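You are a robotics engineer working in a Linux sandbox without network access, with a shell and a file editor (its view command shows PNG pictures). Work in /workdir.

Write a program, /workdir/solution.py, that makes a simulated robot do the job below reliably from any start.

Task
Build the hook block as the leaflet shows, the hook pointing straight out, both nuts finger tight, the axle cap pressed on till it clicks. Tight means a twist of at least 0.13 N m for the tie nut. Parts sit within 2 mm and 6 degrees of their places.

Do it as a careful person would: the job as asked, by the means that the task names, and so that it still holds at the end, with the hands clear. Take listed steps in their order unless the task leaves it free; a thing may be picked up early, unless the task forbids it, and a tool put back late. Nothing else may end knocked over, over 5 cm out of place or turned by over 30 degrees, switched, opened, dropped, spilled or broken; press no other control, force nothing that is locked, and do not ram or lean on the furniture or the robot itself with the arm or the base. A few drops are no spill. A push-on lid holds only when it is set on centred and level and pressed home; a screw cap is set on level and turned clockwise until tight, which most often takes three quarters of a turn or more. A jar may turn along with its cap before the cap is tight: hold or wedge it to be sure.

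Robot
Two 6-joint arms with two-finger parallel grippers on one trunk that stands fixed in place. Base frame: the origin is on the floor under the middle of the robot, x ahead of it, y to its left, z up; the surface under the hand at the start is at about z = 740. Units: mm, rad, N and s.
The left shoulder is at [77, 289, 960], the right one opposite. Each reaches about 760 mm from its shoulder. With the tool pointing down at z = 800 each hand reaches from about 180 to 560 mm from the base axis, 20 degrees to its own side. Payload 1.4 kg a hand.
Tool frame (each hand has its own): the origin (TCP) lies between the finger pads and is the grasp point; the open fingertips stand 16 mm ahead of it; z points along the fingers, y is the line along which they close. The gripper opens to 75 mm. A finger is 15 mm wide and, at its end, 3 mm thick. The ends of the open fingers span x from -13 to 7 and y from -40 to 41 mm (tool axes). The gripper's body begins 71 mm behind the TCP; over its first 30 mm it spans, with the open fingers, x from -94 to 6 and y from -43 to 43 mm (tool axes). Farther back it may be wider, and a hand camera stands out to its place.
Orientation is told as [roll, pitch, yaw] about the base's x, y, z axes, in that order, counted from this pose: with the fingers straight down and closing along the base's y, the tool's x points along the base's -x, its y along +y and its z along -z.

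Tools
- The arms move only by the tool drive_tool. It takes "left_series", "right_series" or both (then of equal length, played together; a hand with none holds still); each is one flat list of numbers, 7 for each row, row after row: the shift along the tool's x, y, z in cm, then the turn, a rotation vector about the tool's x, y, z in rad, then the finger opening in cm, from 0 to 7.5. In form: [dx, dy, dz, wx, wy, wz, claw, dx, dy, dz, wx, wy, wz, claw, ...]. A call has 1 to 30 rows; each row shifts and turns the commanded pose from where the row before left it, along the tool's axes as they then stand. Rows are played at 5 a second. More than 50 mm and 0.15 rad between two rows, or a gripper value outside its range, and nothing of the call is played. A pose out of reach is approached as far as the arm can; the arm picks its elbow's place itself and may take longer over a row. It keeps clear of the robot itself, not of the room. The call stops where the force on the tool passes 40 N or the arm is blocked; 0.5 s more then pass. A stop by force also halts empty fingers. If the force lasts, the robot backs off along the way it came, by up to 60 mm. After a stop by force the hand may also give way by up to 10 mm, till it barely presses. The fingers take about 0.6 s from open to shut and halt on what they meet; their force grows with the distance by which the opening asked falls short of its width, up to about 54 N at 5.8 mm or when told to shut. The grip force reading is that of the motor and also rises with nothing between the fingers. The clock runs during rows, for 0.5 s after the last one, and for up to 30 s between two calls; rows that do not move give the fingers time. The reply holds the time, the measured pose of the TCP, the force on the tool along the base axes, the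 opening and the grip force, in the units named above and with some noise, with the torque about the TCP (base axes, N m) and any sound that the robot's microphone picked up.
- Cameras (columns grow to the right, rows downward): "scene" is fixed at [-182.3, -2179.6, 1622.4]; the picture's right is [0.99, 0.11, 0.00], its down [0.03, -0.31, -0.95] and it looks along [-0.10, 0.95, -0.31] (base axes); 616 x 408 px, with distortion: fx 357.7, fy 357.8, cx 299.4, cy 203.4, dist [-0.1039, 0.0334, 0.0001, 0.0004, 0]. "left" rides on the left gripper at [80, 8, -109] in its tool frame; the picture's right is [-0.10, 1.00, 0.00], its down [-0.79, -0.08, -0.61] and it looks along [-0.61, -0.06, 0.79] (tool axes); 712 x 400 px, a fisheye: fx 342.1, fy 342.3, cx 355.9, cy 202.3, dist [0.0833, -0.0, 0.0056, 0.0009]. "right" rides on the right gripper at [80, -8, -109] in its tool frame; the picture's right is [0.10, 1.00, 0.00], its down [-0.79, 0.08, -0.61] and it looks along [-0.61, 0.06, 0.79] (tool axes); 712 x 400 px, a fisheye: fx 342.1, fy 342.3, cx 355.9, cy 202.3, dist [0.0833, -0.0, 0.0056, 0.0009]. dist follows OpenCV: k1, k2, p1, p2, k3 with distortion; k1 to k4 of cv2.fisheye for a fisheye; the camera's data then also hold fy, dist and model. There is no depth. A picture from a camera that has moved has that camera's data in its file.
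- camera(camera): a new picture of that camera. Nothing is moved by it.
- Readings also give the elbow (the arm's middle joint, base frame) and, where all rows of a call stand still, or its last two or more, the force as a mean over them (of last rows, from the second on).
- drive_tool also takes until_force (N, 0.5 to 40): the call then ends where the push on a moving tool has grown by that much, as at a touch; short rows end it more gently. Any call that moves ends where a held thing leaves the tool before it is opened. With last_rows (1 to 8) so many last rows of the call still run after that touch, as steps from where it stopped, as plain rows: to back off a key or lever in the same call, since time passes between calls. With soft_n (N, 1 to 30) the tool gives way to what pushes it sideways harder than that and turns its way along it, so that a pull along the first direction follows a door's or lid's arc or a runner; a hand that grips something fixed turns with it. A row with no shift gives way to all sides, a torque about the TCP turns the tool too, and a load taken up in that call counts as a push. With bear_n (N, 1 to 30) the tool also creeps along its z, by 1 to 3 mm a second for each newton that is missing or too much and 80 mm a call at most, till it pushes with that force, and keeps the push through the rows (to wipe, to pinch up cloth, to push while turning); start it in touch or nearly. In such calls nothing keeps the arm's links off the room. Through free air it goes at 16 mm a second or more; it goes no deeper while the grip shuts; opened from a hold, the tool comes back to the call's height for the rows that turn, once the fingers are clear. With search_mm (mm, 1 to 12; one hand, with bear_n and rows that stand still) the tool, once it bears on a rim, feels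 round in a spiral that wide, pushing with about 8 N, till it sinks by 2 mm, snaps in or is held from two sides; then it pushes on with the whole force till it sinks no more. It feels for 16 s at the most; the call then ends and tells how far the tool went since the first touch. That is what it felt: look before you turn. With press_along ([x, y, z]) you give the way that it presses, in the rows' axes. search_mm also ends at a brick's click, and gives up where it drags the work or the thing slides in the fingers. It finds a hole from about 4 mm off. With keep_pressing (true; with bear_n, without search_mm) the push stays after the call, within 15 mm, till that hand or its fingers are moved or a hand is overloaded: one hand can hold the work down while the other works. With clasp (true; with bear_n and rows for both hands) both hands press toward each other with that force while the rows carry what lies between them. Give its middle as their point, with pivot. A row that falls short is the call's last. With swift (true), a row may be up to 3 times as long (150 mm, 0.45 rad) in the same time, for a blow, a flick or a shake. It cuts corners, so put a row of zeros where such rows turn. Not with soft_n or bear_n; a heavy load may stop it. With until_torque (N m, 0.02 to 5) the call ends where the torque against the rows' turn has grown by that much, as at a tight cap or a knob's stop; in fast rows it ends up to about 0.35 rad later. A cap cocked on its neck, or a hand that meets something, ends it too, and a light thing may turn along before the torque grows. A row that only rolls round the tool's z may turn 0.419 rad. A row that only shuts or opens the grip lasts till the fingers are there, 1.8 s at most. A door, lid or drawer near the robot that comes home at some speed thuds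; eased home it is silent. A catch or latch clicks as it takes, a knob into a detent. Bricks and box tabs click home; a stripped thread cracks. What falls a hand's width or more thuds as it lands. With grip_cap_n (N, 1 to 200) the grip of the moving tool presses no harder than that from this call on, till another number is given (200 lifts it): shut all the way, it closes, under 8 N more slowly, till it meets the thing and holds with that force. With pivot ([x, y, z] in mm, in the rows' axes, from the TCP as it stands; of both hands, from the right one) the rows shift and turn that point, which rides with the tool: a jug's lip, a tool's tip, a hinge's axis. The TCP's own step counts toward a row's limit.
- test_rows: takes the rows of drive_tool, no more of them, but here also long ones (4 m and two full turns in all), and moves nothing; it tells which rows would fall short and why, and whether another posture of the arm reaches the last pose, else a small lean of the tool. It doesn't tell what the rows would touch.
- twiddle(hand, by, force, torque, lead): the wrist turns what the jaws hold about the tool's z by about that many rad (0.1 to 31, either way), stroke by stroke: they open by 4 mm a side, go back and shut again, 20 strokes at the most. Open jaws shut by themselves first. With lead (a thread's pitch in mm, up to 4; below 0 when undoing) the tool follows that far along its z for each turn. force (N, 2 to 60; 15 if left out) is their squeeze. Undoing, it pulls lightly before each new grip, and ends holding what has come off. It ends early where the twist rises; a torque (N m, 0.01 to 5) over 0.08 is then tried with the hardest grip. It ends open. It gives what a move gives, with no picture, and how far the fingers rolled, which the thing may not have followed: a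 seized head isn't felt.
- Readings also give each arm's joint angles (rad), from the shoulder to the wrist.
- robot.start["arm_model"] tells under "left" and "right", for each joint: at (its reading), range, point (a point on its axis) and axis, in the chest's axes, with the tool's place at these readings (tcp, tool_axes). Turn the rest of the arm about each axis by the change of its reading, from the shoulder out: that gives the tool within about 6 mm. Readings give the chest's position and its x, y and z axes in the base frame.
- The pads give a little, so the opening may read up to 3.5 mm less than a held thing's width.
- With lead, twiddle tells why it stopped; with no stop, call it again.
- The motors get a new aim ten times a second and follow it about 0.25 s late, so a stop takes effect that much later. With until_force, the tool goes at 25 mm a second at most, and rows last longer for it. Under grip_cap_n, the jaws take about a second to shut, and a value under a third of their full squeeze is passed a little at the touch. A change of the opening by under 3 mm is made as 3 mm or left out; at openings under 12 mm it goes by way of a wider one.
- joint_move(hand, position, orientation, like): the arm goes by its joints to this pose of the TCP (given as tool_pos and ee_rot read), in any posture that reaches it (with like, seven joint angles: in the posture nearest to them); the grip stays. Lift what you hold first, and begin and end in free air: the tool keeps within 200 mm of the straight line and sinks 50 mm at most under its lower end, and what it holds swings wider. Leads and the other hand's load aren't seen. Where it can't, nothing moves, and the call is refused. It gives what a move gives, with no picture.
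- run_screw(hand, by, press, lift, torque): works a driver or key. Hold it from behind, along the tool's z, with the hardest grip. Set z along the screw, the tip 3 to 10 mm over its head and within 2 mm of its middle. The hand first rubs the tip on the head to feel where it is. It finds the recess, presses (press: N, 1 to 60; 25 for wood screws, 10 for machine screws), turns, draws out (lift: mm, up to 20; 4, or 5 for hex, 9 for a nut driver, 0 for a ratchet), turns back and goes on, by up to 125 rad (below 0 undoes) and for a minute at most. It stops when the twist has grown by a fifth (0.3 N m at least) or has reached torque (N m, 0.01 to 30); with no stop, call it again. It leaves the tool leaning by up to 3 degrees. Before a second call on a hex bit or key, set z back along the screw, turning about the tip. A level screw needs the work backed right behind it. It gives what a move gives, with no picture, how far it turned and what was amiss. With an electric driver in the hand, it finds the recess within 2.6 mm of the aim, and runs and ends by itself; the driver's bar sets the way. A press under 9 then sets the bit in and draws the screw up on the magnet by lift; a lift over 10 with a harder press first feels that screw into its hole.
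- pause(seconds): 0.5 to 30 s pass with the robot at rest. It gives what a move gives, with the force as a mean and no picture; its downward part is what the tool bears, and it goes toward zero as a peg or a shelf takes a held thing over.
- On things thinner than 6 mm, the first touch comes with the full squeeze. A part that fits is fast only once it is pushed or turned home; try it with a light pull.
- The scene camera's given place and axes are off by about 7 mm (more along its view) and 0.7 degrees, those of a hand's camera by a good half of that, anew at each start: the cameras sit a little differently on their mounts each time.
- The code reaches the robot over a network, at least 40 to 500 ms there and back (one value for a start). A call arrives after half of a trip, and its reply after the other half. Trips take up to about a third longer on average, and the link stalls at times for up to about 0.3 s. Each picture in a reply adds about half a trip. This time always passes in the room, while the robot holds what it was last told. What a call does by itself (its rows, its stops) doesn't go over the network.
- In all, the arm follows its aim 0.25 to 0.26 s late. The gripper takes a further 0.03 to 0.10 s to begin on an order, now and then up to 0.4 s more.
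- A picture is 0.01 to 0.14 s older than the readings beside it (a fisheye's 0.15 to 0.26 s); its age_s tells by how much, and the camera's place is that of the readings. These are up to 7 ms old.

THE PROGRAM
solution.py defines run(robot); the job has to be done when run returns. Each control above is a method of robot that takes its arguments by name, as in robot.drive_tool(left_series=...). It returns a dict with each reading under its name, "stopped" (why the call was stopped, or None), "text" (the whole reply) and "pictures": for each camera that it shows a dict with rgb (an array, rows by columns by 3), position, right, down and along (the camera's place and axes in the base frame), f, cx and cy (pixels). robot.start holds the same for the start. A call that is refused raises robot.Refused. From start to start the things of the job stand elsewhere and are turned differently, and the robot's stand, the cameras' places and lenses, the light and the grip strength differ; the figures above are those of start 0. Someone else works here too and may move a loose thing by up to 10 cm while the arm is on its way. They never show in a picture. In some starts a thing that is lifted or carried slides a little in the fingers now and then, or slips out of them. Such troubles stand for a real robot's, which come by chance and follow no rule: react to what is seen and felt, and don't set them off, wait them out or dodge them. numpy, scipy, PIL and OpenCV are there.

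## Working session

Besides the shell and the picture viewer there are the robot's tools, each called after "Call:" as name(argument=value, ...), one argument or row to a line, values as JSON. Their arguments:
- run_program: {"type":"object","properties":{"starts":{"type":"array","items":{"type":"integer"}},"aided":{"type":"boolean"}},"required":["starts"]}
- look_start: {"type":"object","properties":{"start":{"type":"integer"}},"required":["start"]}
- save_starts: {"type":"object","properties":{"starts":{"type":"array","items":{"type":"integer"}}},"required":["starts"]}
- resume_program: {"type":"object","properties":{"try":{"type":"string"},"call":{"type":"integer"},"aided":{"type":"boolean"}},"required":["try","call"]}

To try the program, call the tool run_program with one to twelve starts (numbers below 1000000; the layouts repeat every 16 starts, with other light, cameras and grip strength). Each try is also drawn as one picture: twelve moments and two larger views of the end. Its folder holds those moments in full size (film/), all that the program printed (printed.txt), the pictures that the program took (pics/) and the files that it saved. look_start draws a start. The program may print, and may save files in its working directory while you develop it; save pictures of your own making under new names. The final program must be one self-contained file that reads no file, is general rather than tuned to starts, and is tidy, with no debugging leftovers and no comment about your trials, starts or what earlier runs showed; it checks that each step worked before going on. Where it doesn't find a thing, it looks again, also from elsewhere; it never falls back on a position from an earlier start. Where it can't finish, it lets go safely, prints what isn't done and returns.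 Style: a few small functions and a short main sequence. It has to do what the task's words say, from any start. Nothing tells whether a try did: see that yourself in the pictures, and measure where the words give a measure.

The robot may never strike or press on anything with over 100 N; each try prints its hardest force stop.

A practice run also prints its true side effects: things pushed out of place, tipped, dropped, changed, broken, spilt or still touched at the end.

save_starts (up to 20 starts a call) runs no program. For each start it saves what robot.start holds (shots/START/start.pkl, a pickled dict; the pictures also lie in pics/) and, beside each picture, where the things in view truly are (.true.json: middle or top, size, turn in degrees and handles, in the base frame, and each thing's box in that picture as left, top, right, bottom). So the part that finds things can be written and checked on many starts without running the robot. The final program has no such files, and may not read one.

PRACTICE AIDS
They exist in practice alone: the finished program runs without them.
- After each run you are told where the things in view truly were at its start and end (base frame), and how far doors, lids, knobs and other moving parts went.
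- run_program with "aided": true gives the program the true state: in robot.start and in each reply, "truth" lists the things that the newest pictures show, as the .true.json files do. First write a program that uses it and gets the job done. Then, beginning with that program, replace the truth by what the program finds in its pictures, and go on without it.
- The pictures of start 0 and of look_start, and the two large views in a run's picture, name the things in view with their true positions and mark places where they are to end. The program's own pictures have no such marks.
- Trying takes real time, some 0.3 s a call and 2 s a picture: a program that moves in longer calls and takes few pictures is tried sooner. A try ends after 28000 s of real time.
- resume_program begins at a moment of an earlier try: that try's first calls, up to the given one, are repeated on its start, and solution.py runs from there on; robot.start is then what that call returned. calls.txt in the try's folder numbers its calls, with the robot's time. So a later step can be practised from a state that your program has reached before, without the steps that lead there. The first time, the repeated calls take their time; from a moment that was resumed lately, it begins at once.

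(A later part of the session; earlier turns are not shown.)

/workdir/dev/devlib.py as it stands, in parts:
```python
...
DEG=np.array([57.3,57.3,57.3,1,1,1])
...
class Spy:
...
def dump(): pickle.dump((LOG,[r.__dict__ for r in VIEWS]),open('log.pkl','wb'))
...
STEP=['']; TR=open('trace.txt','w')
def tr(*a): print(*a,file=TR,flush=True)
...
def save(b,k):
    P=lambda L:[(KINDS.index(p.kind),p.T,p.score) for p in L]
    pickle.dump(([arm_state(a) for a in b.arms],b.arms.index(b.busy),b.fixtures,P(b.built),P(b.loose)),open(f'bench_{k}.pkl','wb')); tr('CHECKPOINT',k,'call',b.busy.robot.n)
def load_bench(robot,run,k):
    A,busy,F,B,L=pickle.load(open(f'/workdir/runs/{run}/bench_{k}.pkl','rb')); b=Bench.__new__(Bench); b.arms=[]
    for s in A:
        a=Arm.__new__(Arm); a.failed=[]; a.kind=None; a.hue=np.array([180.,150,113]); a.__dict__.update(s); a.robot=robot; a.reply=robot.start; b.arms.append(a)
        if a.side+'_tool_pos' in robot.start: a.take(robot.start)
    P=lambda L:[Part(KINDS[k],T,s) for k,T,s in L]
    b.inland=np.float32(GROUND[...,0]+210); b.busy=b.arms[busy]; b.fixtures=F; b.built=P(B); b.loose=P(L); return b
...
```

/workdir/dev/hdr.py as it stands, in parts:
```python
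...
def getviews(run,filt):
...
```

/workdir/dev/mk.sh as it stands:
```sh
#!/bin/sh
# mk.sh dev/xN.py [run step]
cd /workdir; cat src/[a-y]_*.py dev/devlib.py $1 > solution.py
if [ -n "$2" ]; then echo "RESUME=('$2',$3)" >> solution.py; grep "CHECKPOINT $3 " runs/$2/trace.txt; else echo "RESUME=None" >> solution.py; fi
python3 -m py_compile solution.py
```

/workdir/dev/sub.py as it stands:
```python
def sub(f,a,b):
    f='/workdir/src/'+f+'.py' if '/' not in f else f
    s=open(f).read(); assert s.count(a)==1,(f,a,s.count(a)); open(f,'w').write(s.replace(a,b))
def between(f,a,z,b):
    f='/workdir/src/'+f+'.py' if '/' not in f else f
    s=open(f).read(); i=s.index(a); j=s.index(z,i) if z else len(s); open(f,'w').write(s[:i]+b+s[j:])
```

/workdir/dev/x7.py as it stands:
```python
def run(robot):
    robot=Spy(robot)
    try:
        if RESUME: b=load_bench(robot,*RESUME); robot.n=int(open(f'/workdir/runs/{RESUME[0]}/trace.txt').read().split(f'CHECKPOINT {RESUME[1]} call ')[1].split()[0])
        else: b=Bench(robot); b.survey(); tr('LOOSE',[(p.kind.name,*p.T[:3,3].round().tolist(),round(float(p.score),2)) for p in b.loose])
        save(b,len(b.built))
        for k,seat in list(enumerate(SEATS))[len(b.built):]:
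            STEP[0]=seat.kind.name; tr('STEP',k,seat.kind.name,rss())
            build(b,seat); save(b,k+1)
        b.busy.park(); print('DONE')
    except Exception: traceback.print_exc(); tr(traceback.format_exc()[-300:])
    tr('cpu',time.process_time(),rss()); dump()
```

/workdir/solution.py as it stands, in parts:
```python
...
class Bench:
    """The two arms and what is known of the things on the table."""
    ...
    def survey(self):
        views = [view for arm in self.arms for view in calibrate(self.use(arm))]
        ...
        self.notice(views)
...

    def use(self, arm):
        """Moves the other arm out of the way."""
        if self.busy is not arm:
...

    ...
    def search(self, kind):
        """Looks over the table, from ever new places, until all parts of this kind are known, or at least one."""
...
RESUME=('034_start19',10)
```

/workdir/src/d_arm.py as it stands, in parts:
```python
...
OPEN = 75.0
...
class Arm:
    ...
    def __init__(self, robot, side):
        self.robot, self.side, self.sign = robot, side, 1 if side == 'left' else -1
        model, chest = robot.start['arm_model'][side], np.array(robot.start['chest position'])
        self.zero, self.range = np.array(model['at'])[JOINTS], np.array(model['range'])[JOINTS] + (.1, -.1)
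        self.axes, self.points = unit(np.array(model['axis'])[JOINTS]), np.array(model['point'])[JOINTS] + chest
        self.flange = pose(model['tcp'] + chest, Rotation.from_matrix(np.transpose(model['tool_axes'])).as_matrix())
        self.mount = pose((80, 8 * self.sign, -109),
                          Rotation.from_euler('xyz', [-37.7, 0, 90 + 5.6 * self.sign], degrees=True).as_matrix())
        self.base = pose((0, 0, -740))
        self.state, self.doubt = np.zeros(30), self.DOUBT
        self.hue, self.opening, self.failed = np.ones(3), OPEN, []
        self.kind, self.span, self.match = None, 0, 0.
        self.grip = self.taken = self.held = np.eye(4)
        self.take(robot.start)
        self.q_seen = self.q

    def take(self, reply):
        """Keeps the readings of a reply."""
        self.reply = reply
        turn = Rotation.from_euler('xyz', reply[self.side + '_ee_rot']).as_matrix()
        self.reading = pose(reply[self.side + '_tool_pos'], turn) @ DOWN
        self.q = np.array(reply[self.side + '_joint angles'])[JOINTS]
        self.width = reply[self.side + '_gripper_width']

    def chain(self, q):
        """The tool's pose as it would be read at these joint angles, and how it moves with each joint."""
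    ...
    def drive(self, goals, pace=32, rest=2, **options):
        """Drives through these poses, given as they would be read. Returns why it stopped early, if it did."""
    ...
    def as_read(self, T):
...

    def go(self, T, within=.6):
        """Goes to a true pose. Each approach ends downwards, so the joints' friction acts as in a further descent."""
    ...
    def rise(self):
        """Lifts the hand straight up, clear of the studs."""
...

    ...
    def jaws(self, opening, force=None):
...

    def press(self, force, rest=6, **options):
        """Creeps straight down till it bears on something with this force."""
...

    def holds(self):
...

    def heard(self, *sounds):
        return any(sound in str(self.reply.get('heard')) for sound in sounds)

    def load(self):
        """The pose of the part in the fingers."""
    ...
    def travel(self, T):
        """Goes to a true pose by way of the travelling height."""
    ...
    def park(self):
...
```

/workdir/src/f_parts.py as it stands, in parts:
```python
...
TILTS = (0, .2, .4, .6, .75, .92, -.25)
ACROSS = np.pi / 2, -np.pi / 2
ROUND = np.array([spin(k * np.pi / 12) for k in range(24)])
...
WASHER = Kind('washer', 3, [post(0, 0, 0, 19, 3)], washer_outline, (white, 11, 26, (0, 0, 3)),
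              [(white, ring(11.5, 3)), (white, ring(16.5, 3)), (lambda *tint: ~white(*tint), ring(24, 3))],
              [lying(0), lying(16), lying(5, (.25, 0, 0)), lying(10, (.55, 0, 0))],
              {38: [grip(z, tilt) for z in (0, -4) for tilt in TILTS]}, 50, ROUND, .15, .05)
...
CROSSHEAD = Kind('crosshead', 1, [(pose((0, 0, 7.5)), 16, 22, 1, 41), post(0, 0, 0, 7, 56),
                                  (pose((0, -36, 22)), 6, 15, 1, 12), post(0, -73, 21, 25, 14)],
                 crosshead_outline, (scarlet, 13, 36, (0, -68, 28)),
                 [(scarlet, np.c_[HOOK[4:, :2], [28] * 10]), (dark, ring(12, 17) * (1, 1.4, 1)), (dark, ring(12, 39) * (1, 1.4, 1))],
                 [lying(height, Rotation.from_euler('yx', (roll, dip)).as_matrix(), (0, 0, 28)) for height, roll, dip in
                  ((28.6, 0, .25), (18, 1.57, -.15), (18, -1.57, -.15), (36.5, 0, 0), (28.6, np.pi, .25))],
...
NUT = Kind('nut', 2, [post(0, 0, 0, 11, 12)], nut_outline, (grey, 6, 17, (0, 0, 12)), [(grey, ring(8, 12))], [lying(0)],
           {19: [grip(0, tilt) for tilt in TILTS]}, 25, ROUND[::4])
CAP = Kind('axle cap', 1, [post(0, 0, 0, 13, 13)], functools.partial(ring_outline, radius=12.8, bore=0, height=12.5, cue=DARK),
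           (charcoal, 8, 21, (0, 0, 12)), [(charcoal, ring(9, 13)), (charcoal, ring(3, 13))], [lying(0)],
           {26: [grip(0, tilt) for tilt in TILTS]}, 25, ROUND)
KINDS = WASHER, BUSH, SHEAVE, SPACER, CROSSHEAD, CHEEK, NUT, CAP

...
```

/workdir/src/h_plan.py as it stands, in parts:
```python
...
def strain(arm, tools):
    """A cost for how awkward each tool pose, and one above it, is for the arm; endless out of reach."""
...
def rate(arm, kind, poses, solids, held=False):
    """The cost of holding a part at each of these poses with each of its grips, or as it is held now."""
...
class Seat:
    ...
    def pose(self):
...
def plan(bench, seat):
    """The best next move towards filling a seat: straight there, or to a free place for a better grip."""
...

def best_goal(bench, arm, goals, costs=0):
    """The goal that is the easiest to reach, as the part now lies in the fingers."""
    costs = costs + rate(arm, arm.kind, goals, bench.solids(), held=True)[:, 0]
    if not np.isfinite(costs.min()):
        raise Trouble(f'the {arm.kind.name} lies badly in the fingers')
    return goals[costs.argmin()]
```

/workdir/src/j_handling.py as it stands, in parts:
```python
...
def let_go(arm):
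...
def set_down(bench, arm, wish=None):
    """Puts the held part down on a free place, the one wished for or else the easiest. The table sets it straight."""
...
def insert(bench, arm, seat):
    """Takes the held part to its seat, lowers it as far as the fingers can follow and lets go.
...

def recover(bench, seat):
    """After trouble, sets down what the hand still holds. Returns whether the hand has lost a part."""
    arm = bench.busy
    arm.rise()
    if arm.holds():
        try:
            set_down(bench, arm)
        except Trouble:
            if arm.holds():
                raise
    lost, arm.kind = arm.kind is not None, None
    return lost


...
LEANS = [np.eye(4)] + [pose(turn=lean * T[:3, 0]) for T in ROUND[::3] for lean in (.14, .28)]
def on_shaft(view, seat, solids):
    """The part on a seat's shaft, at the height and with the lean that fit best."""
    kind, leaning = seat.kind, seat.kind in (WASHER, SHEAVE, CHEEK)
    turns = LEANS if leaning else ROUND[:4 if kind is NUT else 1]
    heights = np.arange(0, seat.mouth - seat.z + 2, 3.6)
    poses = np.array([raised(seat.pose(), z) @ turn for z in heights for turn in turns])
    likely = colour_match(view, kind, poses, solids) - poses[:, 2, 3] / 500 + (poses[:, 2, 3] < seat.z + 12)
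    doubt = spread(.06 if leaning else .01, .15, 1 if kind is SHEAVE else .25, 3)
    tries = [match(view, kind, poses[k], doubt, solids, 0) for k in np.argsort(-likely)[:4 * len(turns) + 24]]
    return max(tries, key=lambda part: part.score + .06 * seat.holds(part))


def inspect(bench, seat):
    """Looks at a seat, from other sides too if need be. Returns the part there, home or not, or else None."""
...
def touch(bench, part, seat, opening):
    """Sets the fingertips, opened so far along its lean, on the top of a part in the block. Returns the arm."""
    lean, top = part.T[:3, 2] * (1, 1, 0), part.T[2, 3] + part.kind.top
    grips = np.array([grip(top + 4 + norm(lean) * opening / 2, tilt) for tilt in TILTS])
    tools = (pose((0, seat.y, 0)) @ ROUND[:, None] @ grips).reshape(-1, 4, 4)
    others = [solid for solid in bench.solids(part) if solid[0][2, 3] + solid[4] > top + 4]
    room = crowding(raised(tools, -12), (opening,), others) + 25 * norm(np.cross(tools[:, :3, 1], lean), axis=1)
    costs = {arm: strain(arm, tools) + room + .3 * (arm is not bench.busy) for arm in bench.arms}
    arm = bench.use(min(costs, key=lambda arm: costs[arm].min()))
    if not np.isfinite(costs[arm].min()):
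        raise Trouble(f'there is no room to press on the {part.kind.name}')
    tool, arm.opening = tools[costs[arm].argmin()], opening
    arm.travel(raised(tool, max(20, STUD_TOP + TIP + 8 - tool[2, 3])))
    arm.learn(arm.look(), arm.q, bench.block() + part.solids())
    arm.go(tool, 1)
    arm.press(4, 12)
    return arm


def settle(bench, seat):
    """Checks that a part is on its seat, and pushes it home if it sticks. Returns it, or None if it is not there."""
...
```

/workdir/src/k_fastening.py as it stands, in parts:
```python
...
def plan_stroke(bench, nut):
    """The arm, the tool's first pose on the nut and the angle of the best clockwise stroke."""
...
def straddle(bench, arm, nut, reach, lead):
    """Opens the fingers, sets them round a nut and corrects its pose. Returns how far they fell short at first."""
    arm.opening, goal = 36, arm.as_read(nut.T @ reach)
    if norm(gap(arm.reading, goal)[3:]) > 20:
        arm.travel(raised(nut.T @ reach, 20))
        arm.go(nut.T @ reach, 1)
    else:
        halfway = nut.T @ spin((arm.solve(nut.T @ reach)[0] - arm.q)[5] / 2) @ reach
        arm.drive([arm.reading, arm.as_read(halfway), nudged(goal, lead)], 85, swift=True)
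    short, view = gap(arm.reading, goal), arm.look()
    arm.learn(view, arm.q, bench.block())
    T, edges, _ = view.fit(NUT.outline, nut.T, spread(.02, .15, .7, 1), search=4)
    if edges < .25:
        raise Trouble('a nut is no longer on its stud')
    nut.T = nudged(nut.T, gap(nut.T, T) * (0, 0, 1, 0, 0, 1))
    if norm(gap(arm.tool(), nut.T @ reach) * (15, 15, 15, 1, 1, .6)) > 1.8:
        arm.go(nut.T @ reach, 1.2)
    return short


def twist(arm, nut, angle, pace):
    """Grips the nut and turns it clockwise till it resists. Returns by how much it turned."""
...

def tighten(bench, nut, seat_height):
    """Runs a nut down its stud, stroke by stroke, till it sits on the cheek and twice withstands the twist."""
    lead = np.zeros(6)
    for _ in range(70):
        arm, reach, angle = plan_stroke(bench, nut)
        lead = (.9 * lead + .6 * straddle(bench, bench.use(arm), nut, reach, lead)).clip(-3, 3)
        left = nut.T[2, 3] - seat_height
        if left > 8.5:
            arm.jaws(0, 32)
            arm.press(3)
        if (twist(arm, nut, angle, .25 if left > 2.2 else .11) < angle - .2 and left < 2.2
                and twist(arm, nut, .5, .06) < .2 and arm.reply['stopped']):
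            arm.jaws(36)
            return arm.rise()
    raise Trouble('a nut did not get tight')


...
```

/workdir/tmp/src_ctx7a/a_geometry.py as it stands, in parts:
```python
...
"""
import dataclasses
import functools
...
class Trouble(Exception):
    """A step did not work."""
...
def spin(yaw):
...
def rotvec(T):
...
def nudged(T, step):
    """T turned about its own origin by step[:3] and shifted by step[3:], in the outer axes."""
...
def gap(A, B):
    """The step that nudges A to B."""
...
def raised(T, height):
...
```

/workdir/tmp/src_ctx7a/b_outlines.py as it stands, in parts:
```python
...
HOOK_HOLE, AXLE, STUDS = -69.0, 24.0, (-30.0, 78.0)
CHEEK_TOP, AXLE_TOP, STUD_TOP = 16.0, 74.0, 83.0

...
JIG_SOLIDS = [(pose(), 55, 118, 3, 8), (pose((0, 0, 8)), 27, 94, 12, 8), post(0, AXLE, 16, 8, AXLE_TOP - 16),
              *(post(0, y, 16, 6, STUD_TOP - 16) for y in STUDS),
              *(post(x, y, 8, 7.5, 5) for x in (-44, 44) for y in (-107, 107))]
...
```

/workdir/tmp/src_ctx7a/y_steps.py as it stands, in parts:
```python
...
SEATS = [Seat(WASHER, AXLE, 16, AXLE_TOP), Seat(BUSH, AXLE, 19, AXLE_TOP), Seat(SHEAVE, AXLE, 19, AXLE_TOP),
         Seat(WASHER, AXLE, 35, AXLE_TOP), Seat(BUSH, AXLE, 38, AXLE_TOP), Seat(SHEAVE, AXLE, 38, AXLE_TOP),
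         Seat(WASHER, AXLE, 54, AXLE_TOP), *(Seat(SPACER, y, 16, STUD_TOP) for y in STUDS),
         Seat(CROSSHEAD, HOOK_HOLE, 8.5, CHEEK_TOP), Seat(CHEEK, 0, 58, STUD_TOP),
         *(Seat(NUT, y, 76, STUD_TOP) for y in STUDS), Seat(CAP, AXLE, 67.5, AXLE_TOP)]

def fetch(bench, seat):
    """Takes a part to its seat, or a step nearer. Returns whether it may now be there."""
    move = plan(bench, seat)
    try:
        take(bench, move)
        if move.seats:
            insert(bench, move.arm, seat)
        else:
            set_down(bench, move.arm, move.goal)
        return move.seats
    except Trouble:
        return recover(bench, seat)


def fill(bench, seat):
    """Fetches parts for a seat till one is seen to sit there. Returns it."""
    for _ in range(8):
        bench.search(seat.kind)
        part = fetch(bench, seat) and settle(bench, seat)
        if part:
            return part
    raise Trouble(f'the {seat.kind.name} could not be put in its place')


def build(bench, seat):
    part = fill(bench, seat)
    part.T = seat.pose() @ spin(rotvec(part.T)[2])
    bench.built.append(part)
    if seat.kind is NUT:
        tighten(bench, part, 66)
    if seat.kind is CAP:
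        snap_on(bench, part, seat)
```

View /workdir/runs/035_start19/film.png

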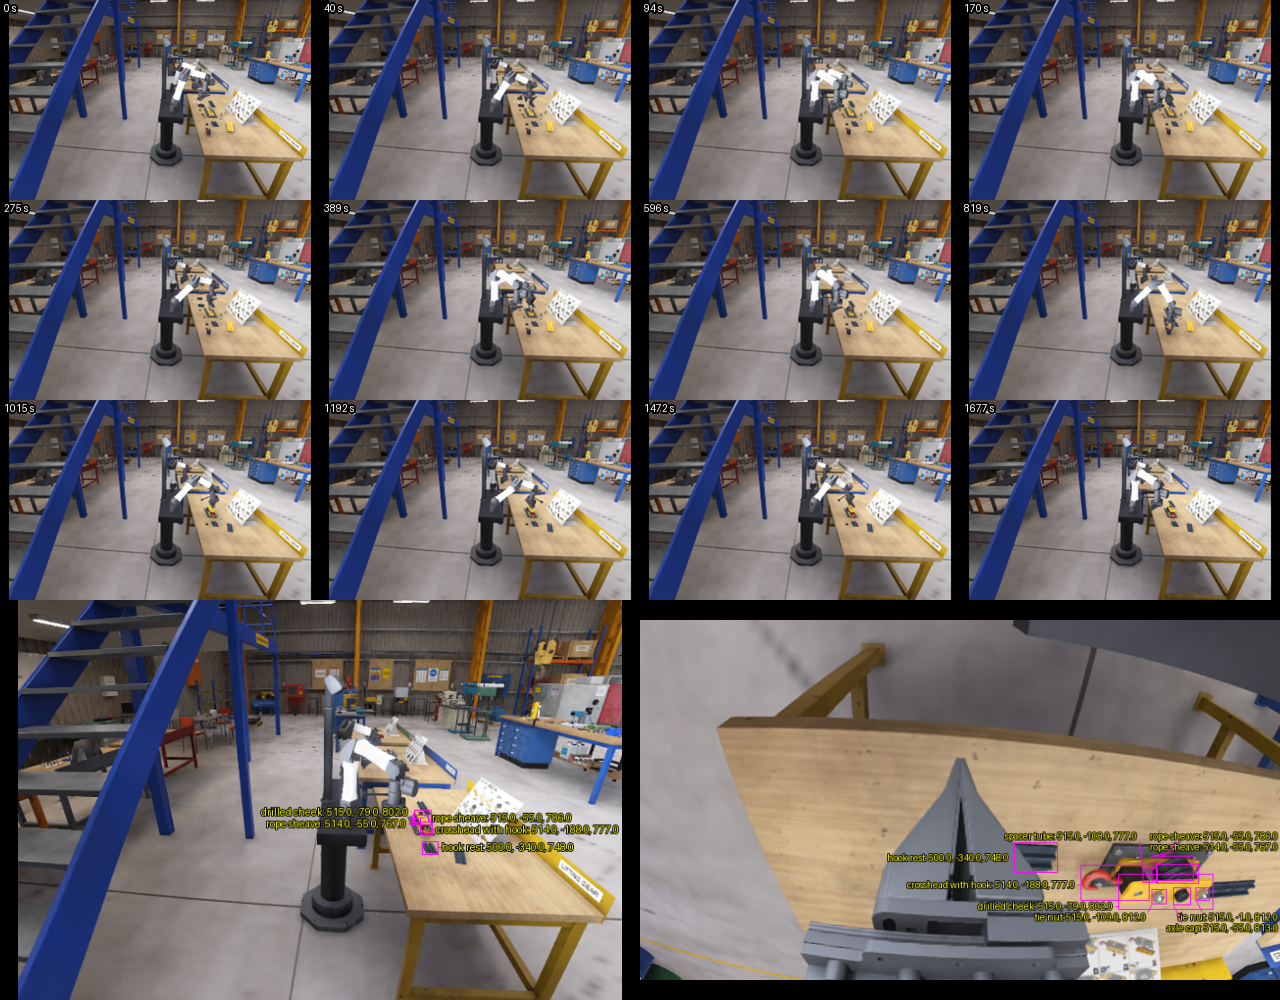

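```bash
cd /workdir && python3 - <<'E'
import sys; sys.path.insert(0,'dev')
from sub import *
sub('src/d_arm.py','''    def heard(self, *sounds):
        return any(sound in str(self.reply.get('heard')) for sound in sounds)

''','')
sub('src/d_arm.py','''        self.hue, self.opening, self.failed = np.ones(3), OPEN, []
''','''        self.hue, self.opening, self.failed, self.clicked = np.ones(3), OPEN, [], False
''')
sub('src/d_arm.py','''        self.width = reply[self.side + '_gripper_width']
''','''        self.width = reply[self.side + '_gripper_width']
        self.clicked |= any(sound in str(reply.get('heard')) for sound in ('snap', 'click'))
''')
sub('src/k_fastening.py','''    if edges < .25:
        raise Trouble('a nut is no longer on its stud')
    nut.T = nudged(nut.T, gap(nut.T, T) * (0, 0, 1, 0, 0, 1))
''','''    if edges > .25:
        nut.T = nudged(nut.T, gap(nut.T, T) * (0, 0, 1, 0, 0, 1))
''')
between('src/k_fastening.py','def tighten',None,'''def tighten(bench, nut):
    """Runs a nut down its stud, stroke by stroke, till it sits on the cheek and withstands two fresh strokes."""
    lead, stalls = np.zeros(6), 0
    for _ in range(70):
        arm, reach, angle = plan_stroke(bench, nut)
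        lead = (.9 * lead + .6 * straddle(bench, bench.use(arm), nut, reach, lead)).clip(-3, 3)
        left = nut.T[2, 3] - BLOCK_TOP
        if left > 8.5:
            arm.jaws(0, 32)
            arm.press(3)
        turned = twist(arm, nut, angle, .25 if left > 2.2 else .1)
        if arm.width < 15:
            raise Trouble('a nut is no longer on its stud')
        stalls = stalls + 1 if arm.reply['stopped'] and turned < .35 and left < 1.8 else 0
        if stalls == 2:
            arm.jaws(36)
            return arm.rise()
    raise Trouble('a nut did not get tight')


def snap_on(bench, cap, seat):
    """Presses on the cap with shut fingers, ever harder, till it clicks."""
    arm = touch(bench, cap, seat, 0)
    for force in 8, 14, 20, 26, 32:
        arm.press(force, 10)
        if any(hand.clicked for hand in bench.arms):
            return arm.rise()
    raise Trouble('the axle cap did not click')


def straighten(bench, seat):
    """Checks that the hook points straight out, and swings it there if it does not."""
    bench.built = [part for part in bench.built if part.kind is not CROSSHEAD]
    for _ in range(4):
        hook = inspect(bench, seat)
        if hook is None:
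            break
        if abs(rotvec(hook.T)[2]) < .055:
            return
        way = np.array([seat.pose() @ spin(yaw) for yaw in np.linspace(rotvec(hook.T)[2], 0, 8)])
        arm, grip = handiest(bench, lambda arm: rate(arm, HOOK_END, way, bench.solids()).max(0), 'the hook')
        tools, arm.opening = way @ HOOK_END.grips[grip], OPEN
        arm.travel(raised(tools[0], 30))
        arm.go(tools[0], 1)
        arm.jaws(0, 15)
        arm.drive(arm.as_read(tools[1:]), 10)
        arm.jaws(OPEN)
        arm.rise()
    raise Trouble('the hook was not seen to point straight out')


''')
sub('src/b_outlines.py','CHEEK_TOP, AXLE_TOP, STUD_TOP = 16.0, 74.0, 83.0','CHEEK_TOP, BLOCK_TOP, AXLE_TOP, STUD_TOP = 16.0, 66.0, 74.0, 83.0')
sub('src/f_parts.py','''KINDS = WASHER,''','''HOOK_END = dataclasses.replace(CROSSHEAD, grips={49: [grip(20, tilt, -1.3, -73, yaw) for yaw in ACROSS for tilt in TILTS]})
KINDS = WASHER,''')
sub('src/h_plan.py','def best_goal','''def handiest(bench, costs_for, name):
    """Makes way for the arm with the least of some costs. Returns it and the index of that cost."""
    costs = {arm: costs_for(arm) + .3 * (arm is not bench.busy) for arm in bench.arms}
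    arm = min(costs, key=lambda arm: costs[arm].min())
    if not np.isfinite(costs[arm].min()):
        raise Trouble(f'{name} is out of reach')
    return bench.use(arm), costs[arm].argmin()


def best_goal''')
between('src/j_handling.py','    costs = {arm: strain(arm, tools) + room','    arm.travel(raised(tool, max(20','''    arm, best = handiest(bench, lambda arm: strain(arm, tools) + room, f'the top of the {part.kind.name}')
    tool, arm.opening = tools[best], opening
''')
sub('src/j_handling.py','def recover(bench, seat):','def recover(bench):')
sub('src/j_handling.py','''    turns = LEANS if leaning else ROUND[:4 if kind is NUT else 1]
''','''    turns = LEANS if leaning else {NUT: ROUND[:4], CROSSHEAD: ROUND[range(-6, 7)]}.get(kind, ROUND[:1])
''')
between('src/y_steps.py','def fetch',None,'''def fetch(bench, seat):
    """Takes a part to its seat, or a step nearer. Returns whether it may now be there."""
    move = plan(bench, seat)
    try:
        take(bench, move)
        if move.seats:
            insert(bench, move.arm, seat)
        else:
            set_down(bench, move.arm, move.goal)
        return move.seats
    except Trouble:
        return recover(bench)


def fill(bench, seat):
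    """Fetches parts for a seat till one is seen to sit there. Returns it."""
    for _ in range(12):
        bench.search(seat.kind)
        part = fetch(bench, seat) and settle(bench, seat)
        if part:
            return part
    raise Trouble(f'the {seat.kind.name} could not be put in its place')


def build(bench, seat):
    """One step of the leaflet."""
    for arm in bench.arms:
        arm.clicked = False
    part = fill(bench, seat)
    part.T = seat.pose() @ spin(rotvec(part.T)[2])
    bench.built.append(part)
    if seat.kind is NUT:
        tighten(bench, part)
    if seat.kind is CAP:
        snap_on(bench, part, seat)


def withdraw(bench):
    """Sets down what the hand may still hold, and takes the hand clear of the work."""
    arm = bench.busy
    if arm.kind is None:
        arm.jaws(max(arm.opening, arm.width + 14) if arm.width < 60 else OPEN)
    with contextlib.suppress(Trouble):
        recover(bench)
    if arm.holds():
        for _ in range(3):
            arm.press(3, 30)
        let_go(arm)
    with contextlib.suppress(Trouble):
        arm.park()


''')
open('src/z_main.py','w').write('''def run(robot):
    bench, left = Bench(robot), list(SEATS)
    try:
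        bench.survey()
        while left:
            build(bench, left[0])
            left.pop(0)
        straighten(bench, next(seat for seat in SEATS if seat.kind is CROSSHEAD))
        print('The hook block is built.')
    except (Trouble, robot.Refused) as trouble:
        print(f'Stopped: {trouble}. Not done:', ', '.join([seat.kind.name for seat in left] + ['hook straight out']))
    withdraw(bench)
''')
sub('src/a_geometry.py','import dataclasses','import contextlib\nimport dataclasses')
open('dev/x7.py','w').write('''def run(robot):
    robot=Spy(robot)
    try:
        if RESUME: b=load_bench(robot,*RESUME); robot.n=int(open(f'/workdir/runs/{RESUME[0]}/trace.txt').read().split(f'CHECKPOINT {RESUME[1]} call ')[1].split()[0])
        else: b=Bench(robot); b.survey(); tr('LOOSE',[(p.kind.name,*p.T[:3,3].round().tolist(),round(float(p.score),2)) for p in b.loose])
        save(b,len(b.built))
        for k,seat in list(enumerate(SEATS))[len(b.built):]:
            STEP[0]=seat.kind.name; tr('STEP',k,seat.kind.name,rss())
            build(b,seat); save(b,k+1)
        STEP[0]='crosshead'; tr('STEP 14 hook'); straighten(b,SEATS[9]); print('DONE')
    except Exception as e: print('FAILED',repr(e)); tr(traceback.format_exc()[-600:])
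    try: withdraw(b)
    except Exception: traceback.print_exc()
    tr('cpu',time.process_time(),rss()); dump()
''')
open('dev/notight.py','w').write("def tighten(bench,nut): pass\n")
sub('dev/devlib.py',"a.failed=[]; a.kind=None; a.hue","a.failed=[]; a.clicked=False; a.kind=None; a.hue")
open('dev/mk.sh','w').write('''#!/bin/sh
# mk.sh "dev/xN.py more.py" [run step]
cd /workdir; cat src/[a-y]_*.py dev/devlib.py $1 > solution.py
if [ -n "$2" ]; then echo "RESUME=('$2',$3)" >> solution.py; grep "CHECKPOINT $3 " runs/$2/trace.txt; else echo "RESUME=None" >> solution.py; fi
python3 -m py_compile solution.py
''')
E
cat > tmp/t6.py <<'E'
exec(open('/workdir/dev/hdr.py').read())
for run in ('034_start24','034_start27','035_start19','033_start2'):
  for v in getviews(run,lambda d:d['tag'].startswith('inspect') and ('cap' in d['tag'] or 'cross' in d['tag'] or 'nut' in d['tag'])):
    k=9 if 'cross' in v.tag else 13
    solids=JIG_SOLIDS+[x for s in SEATS[:k] if s.kind is not CROSSHEAD for x in s.kind.solids(s.pose())]
    p=on_shaft(v,SEATS[9],solids); print(run,v.n,v.tag,'%.2f'%p.score,(gap(SEATS[9].pose(),p.T)*DEG).round(1))
E
python3 tmp/t6.py
```

```text
034_start24 335 inspect crosshead 0.61 [ 0.2 -0.6  0.6 -0.1 -0.1  0.3]
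034_start24 402 inspect nut 0.54 [-0.1 -0.   0.1  0.   0.1  0.4]
034_start24 573 inspect nut 0.55 [ 0.  -0.1  0.1 -0.  -0.   0.4]
034_start24 867 inspect axle cap 0.61 [ 0.  -0.1  0.3  0.   0.   0.5]
034_start27 437 inspect crosshead 0.74 [ 0.  -0.3  0.4  0.   0.1  0.2]
034_start27 484 inspect nut 0.68 [-0.1 -0.   0.4  0.1  0.1  0. ]
034_start27 650 inspect nut 0.68 [ 0.1 -0.   0.6  0.1  0.  -0.1]
034_start27 814 inspect axle cap 0.68 [ 0.  -0.1  0.6  0.1  0.  -0.2]
035_start19 461 inspect nut 0.70 [-0.2 -0.1 -0.2 -0.   0.   0. ]
035_start19 548 inspect nut 0.66 [-0.1 -0.1  0.  -0.  -0.   0.1]
035_start19 715 inspect axle cap 0.64 [-0.2 -0.1 -0.1 -0.   0.   0.1]
033_start2 408 inspect crosshead 0.66 [ 0.2 -0.6  0.7 -0.  -0.1  0.4]
033_start2 472 inspect nut 0.60 [-0.1 -0.1  0.3 -0.  -0.   0.1]
033_start2 682 inspect nut 0.54 [-0.  -0.1  0.8  0.  -0.   0.3]
033_start2 950 inspect axle cap 0.62 [-0.1 -0.1  0.6 -0.  -0.   0.3]
```

```bash
cd /workdir && ls && wc -l src/*.py && cat dev/mk.sh && cat dev/x7.py && cat dev/notight.py
```

```text
__pycache__
dev
pics
runs
shots
solution.py
src
start0
tmp
   85 src/a_geometry.py
   86 src/b_outlines.py
  174 src/c_view.py
  221 src/d_arm.py
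   57 src/e_survey.py
  182 src/f_parts.py
  118 src/g_finding.py
  159 src/h_plan.py
   65 src/i_bench.py
  212 src/j_handling.py
  103 src/k_fastening.py
   61 src/y_steps.py
   12 src/z_main.py
 1535 total
#!/bin/sh
# mk.sh "dev/xN.py more.py" [run step]
cd /workdir; cat src/[a-y]_*.py dev/devlib.py $1 > solution.py
if [ -n "$2" ]; then echo "RESUME=('$2',$3)" >> solution.py; grep "CHECKPOINT $3 " runs/$2/trace.txt; else echo "RESUME=None" >> solution.py; fi
python3 -m py_compile solution.py
def run(robot):
    robot=Spy(robot)
    try:
        if RESUME: b=load_bench(robot,*RESUME); robot.n=int(open(f'/workdir/runs/{RESUME[0]}/trace.txt').read().split(f'CHECKPOINT {RESUME[1]} call ')[1].split()[0])
        else: b=Bench(robot); b.survey(); tr('LOOSE',[(p.kind.name,*p.T[:3,3].round().tolist(),round(float(p.score),2)) for p in b.loose])
        save(b,len(b.built))
        for k,seat in list(enumerate(SEATS))[len(b.built):]:
            STEP[0]=seat.kind.name; tr('STEP',k,seat.kind.name,rss())
            build(b,seat); save(b,k+1)
        STEP[0]='crosshead'; tr('STEP 14 hook'); straighten(b,SEATS[9]); print('DONE')
    except Exception as e: print('FAILED',repr(e)); tr(traceback.format_exc()[-600:])
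    try: withdraw(b)
    except Exception: traceback.print_exc()
    tr('cpu',time.process_time(),rss()); dump()
def tighten(bench,nut): pass
```

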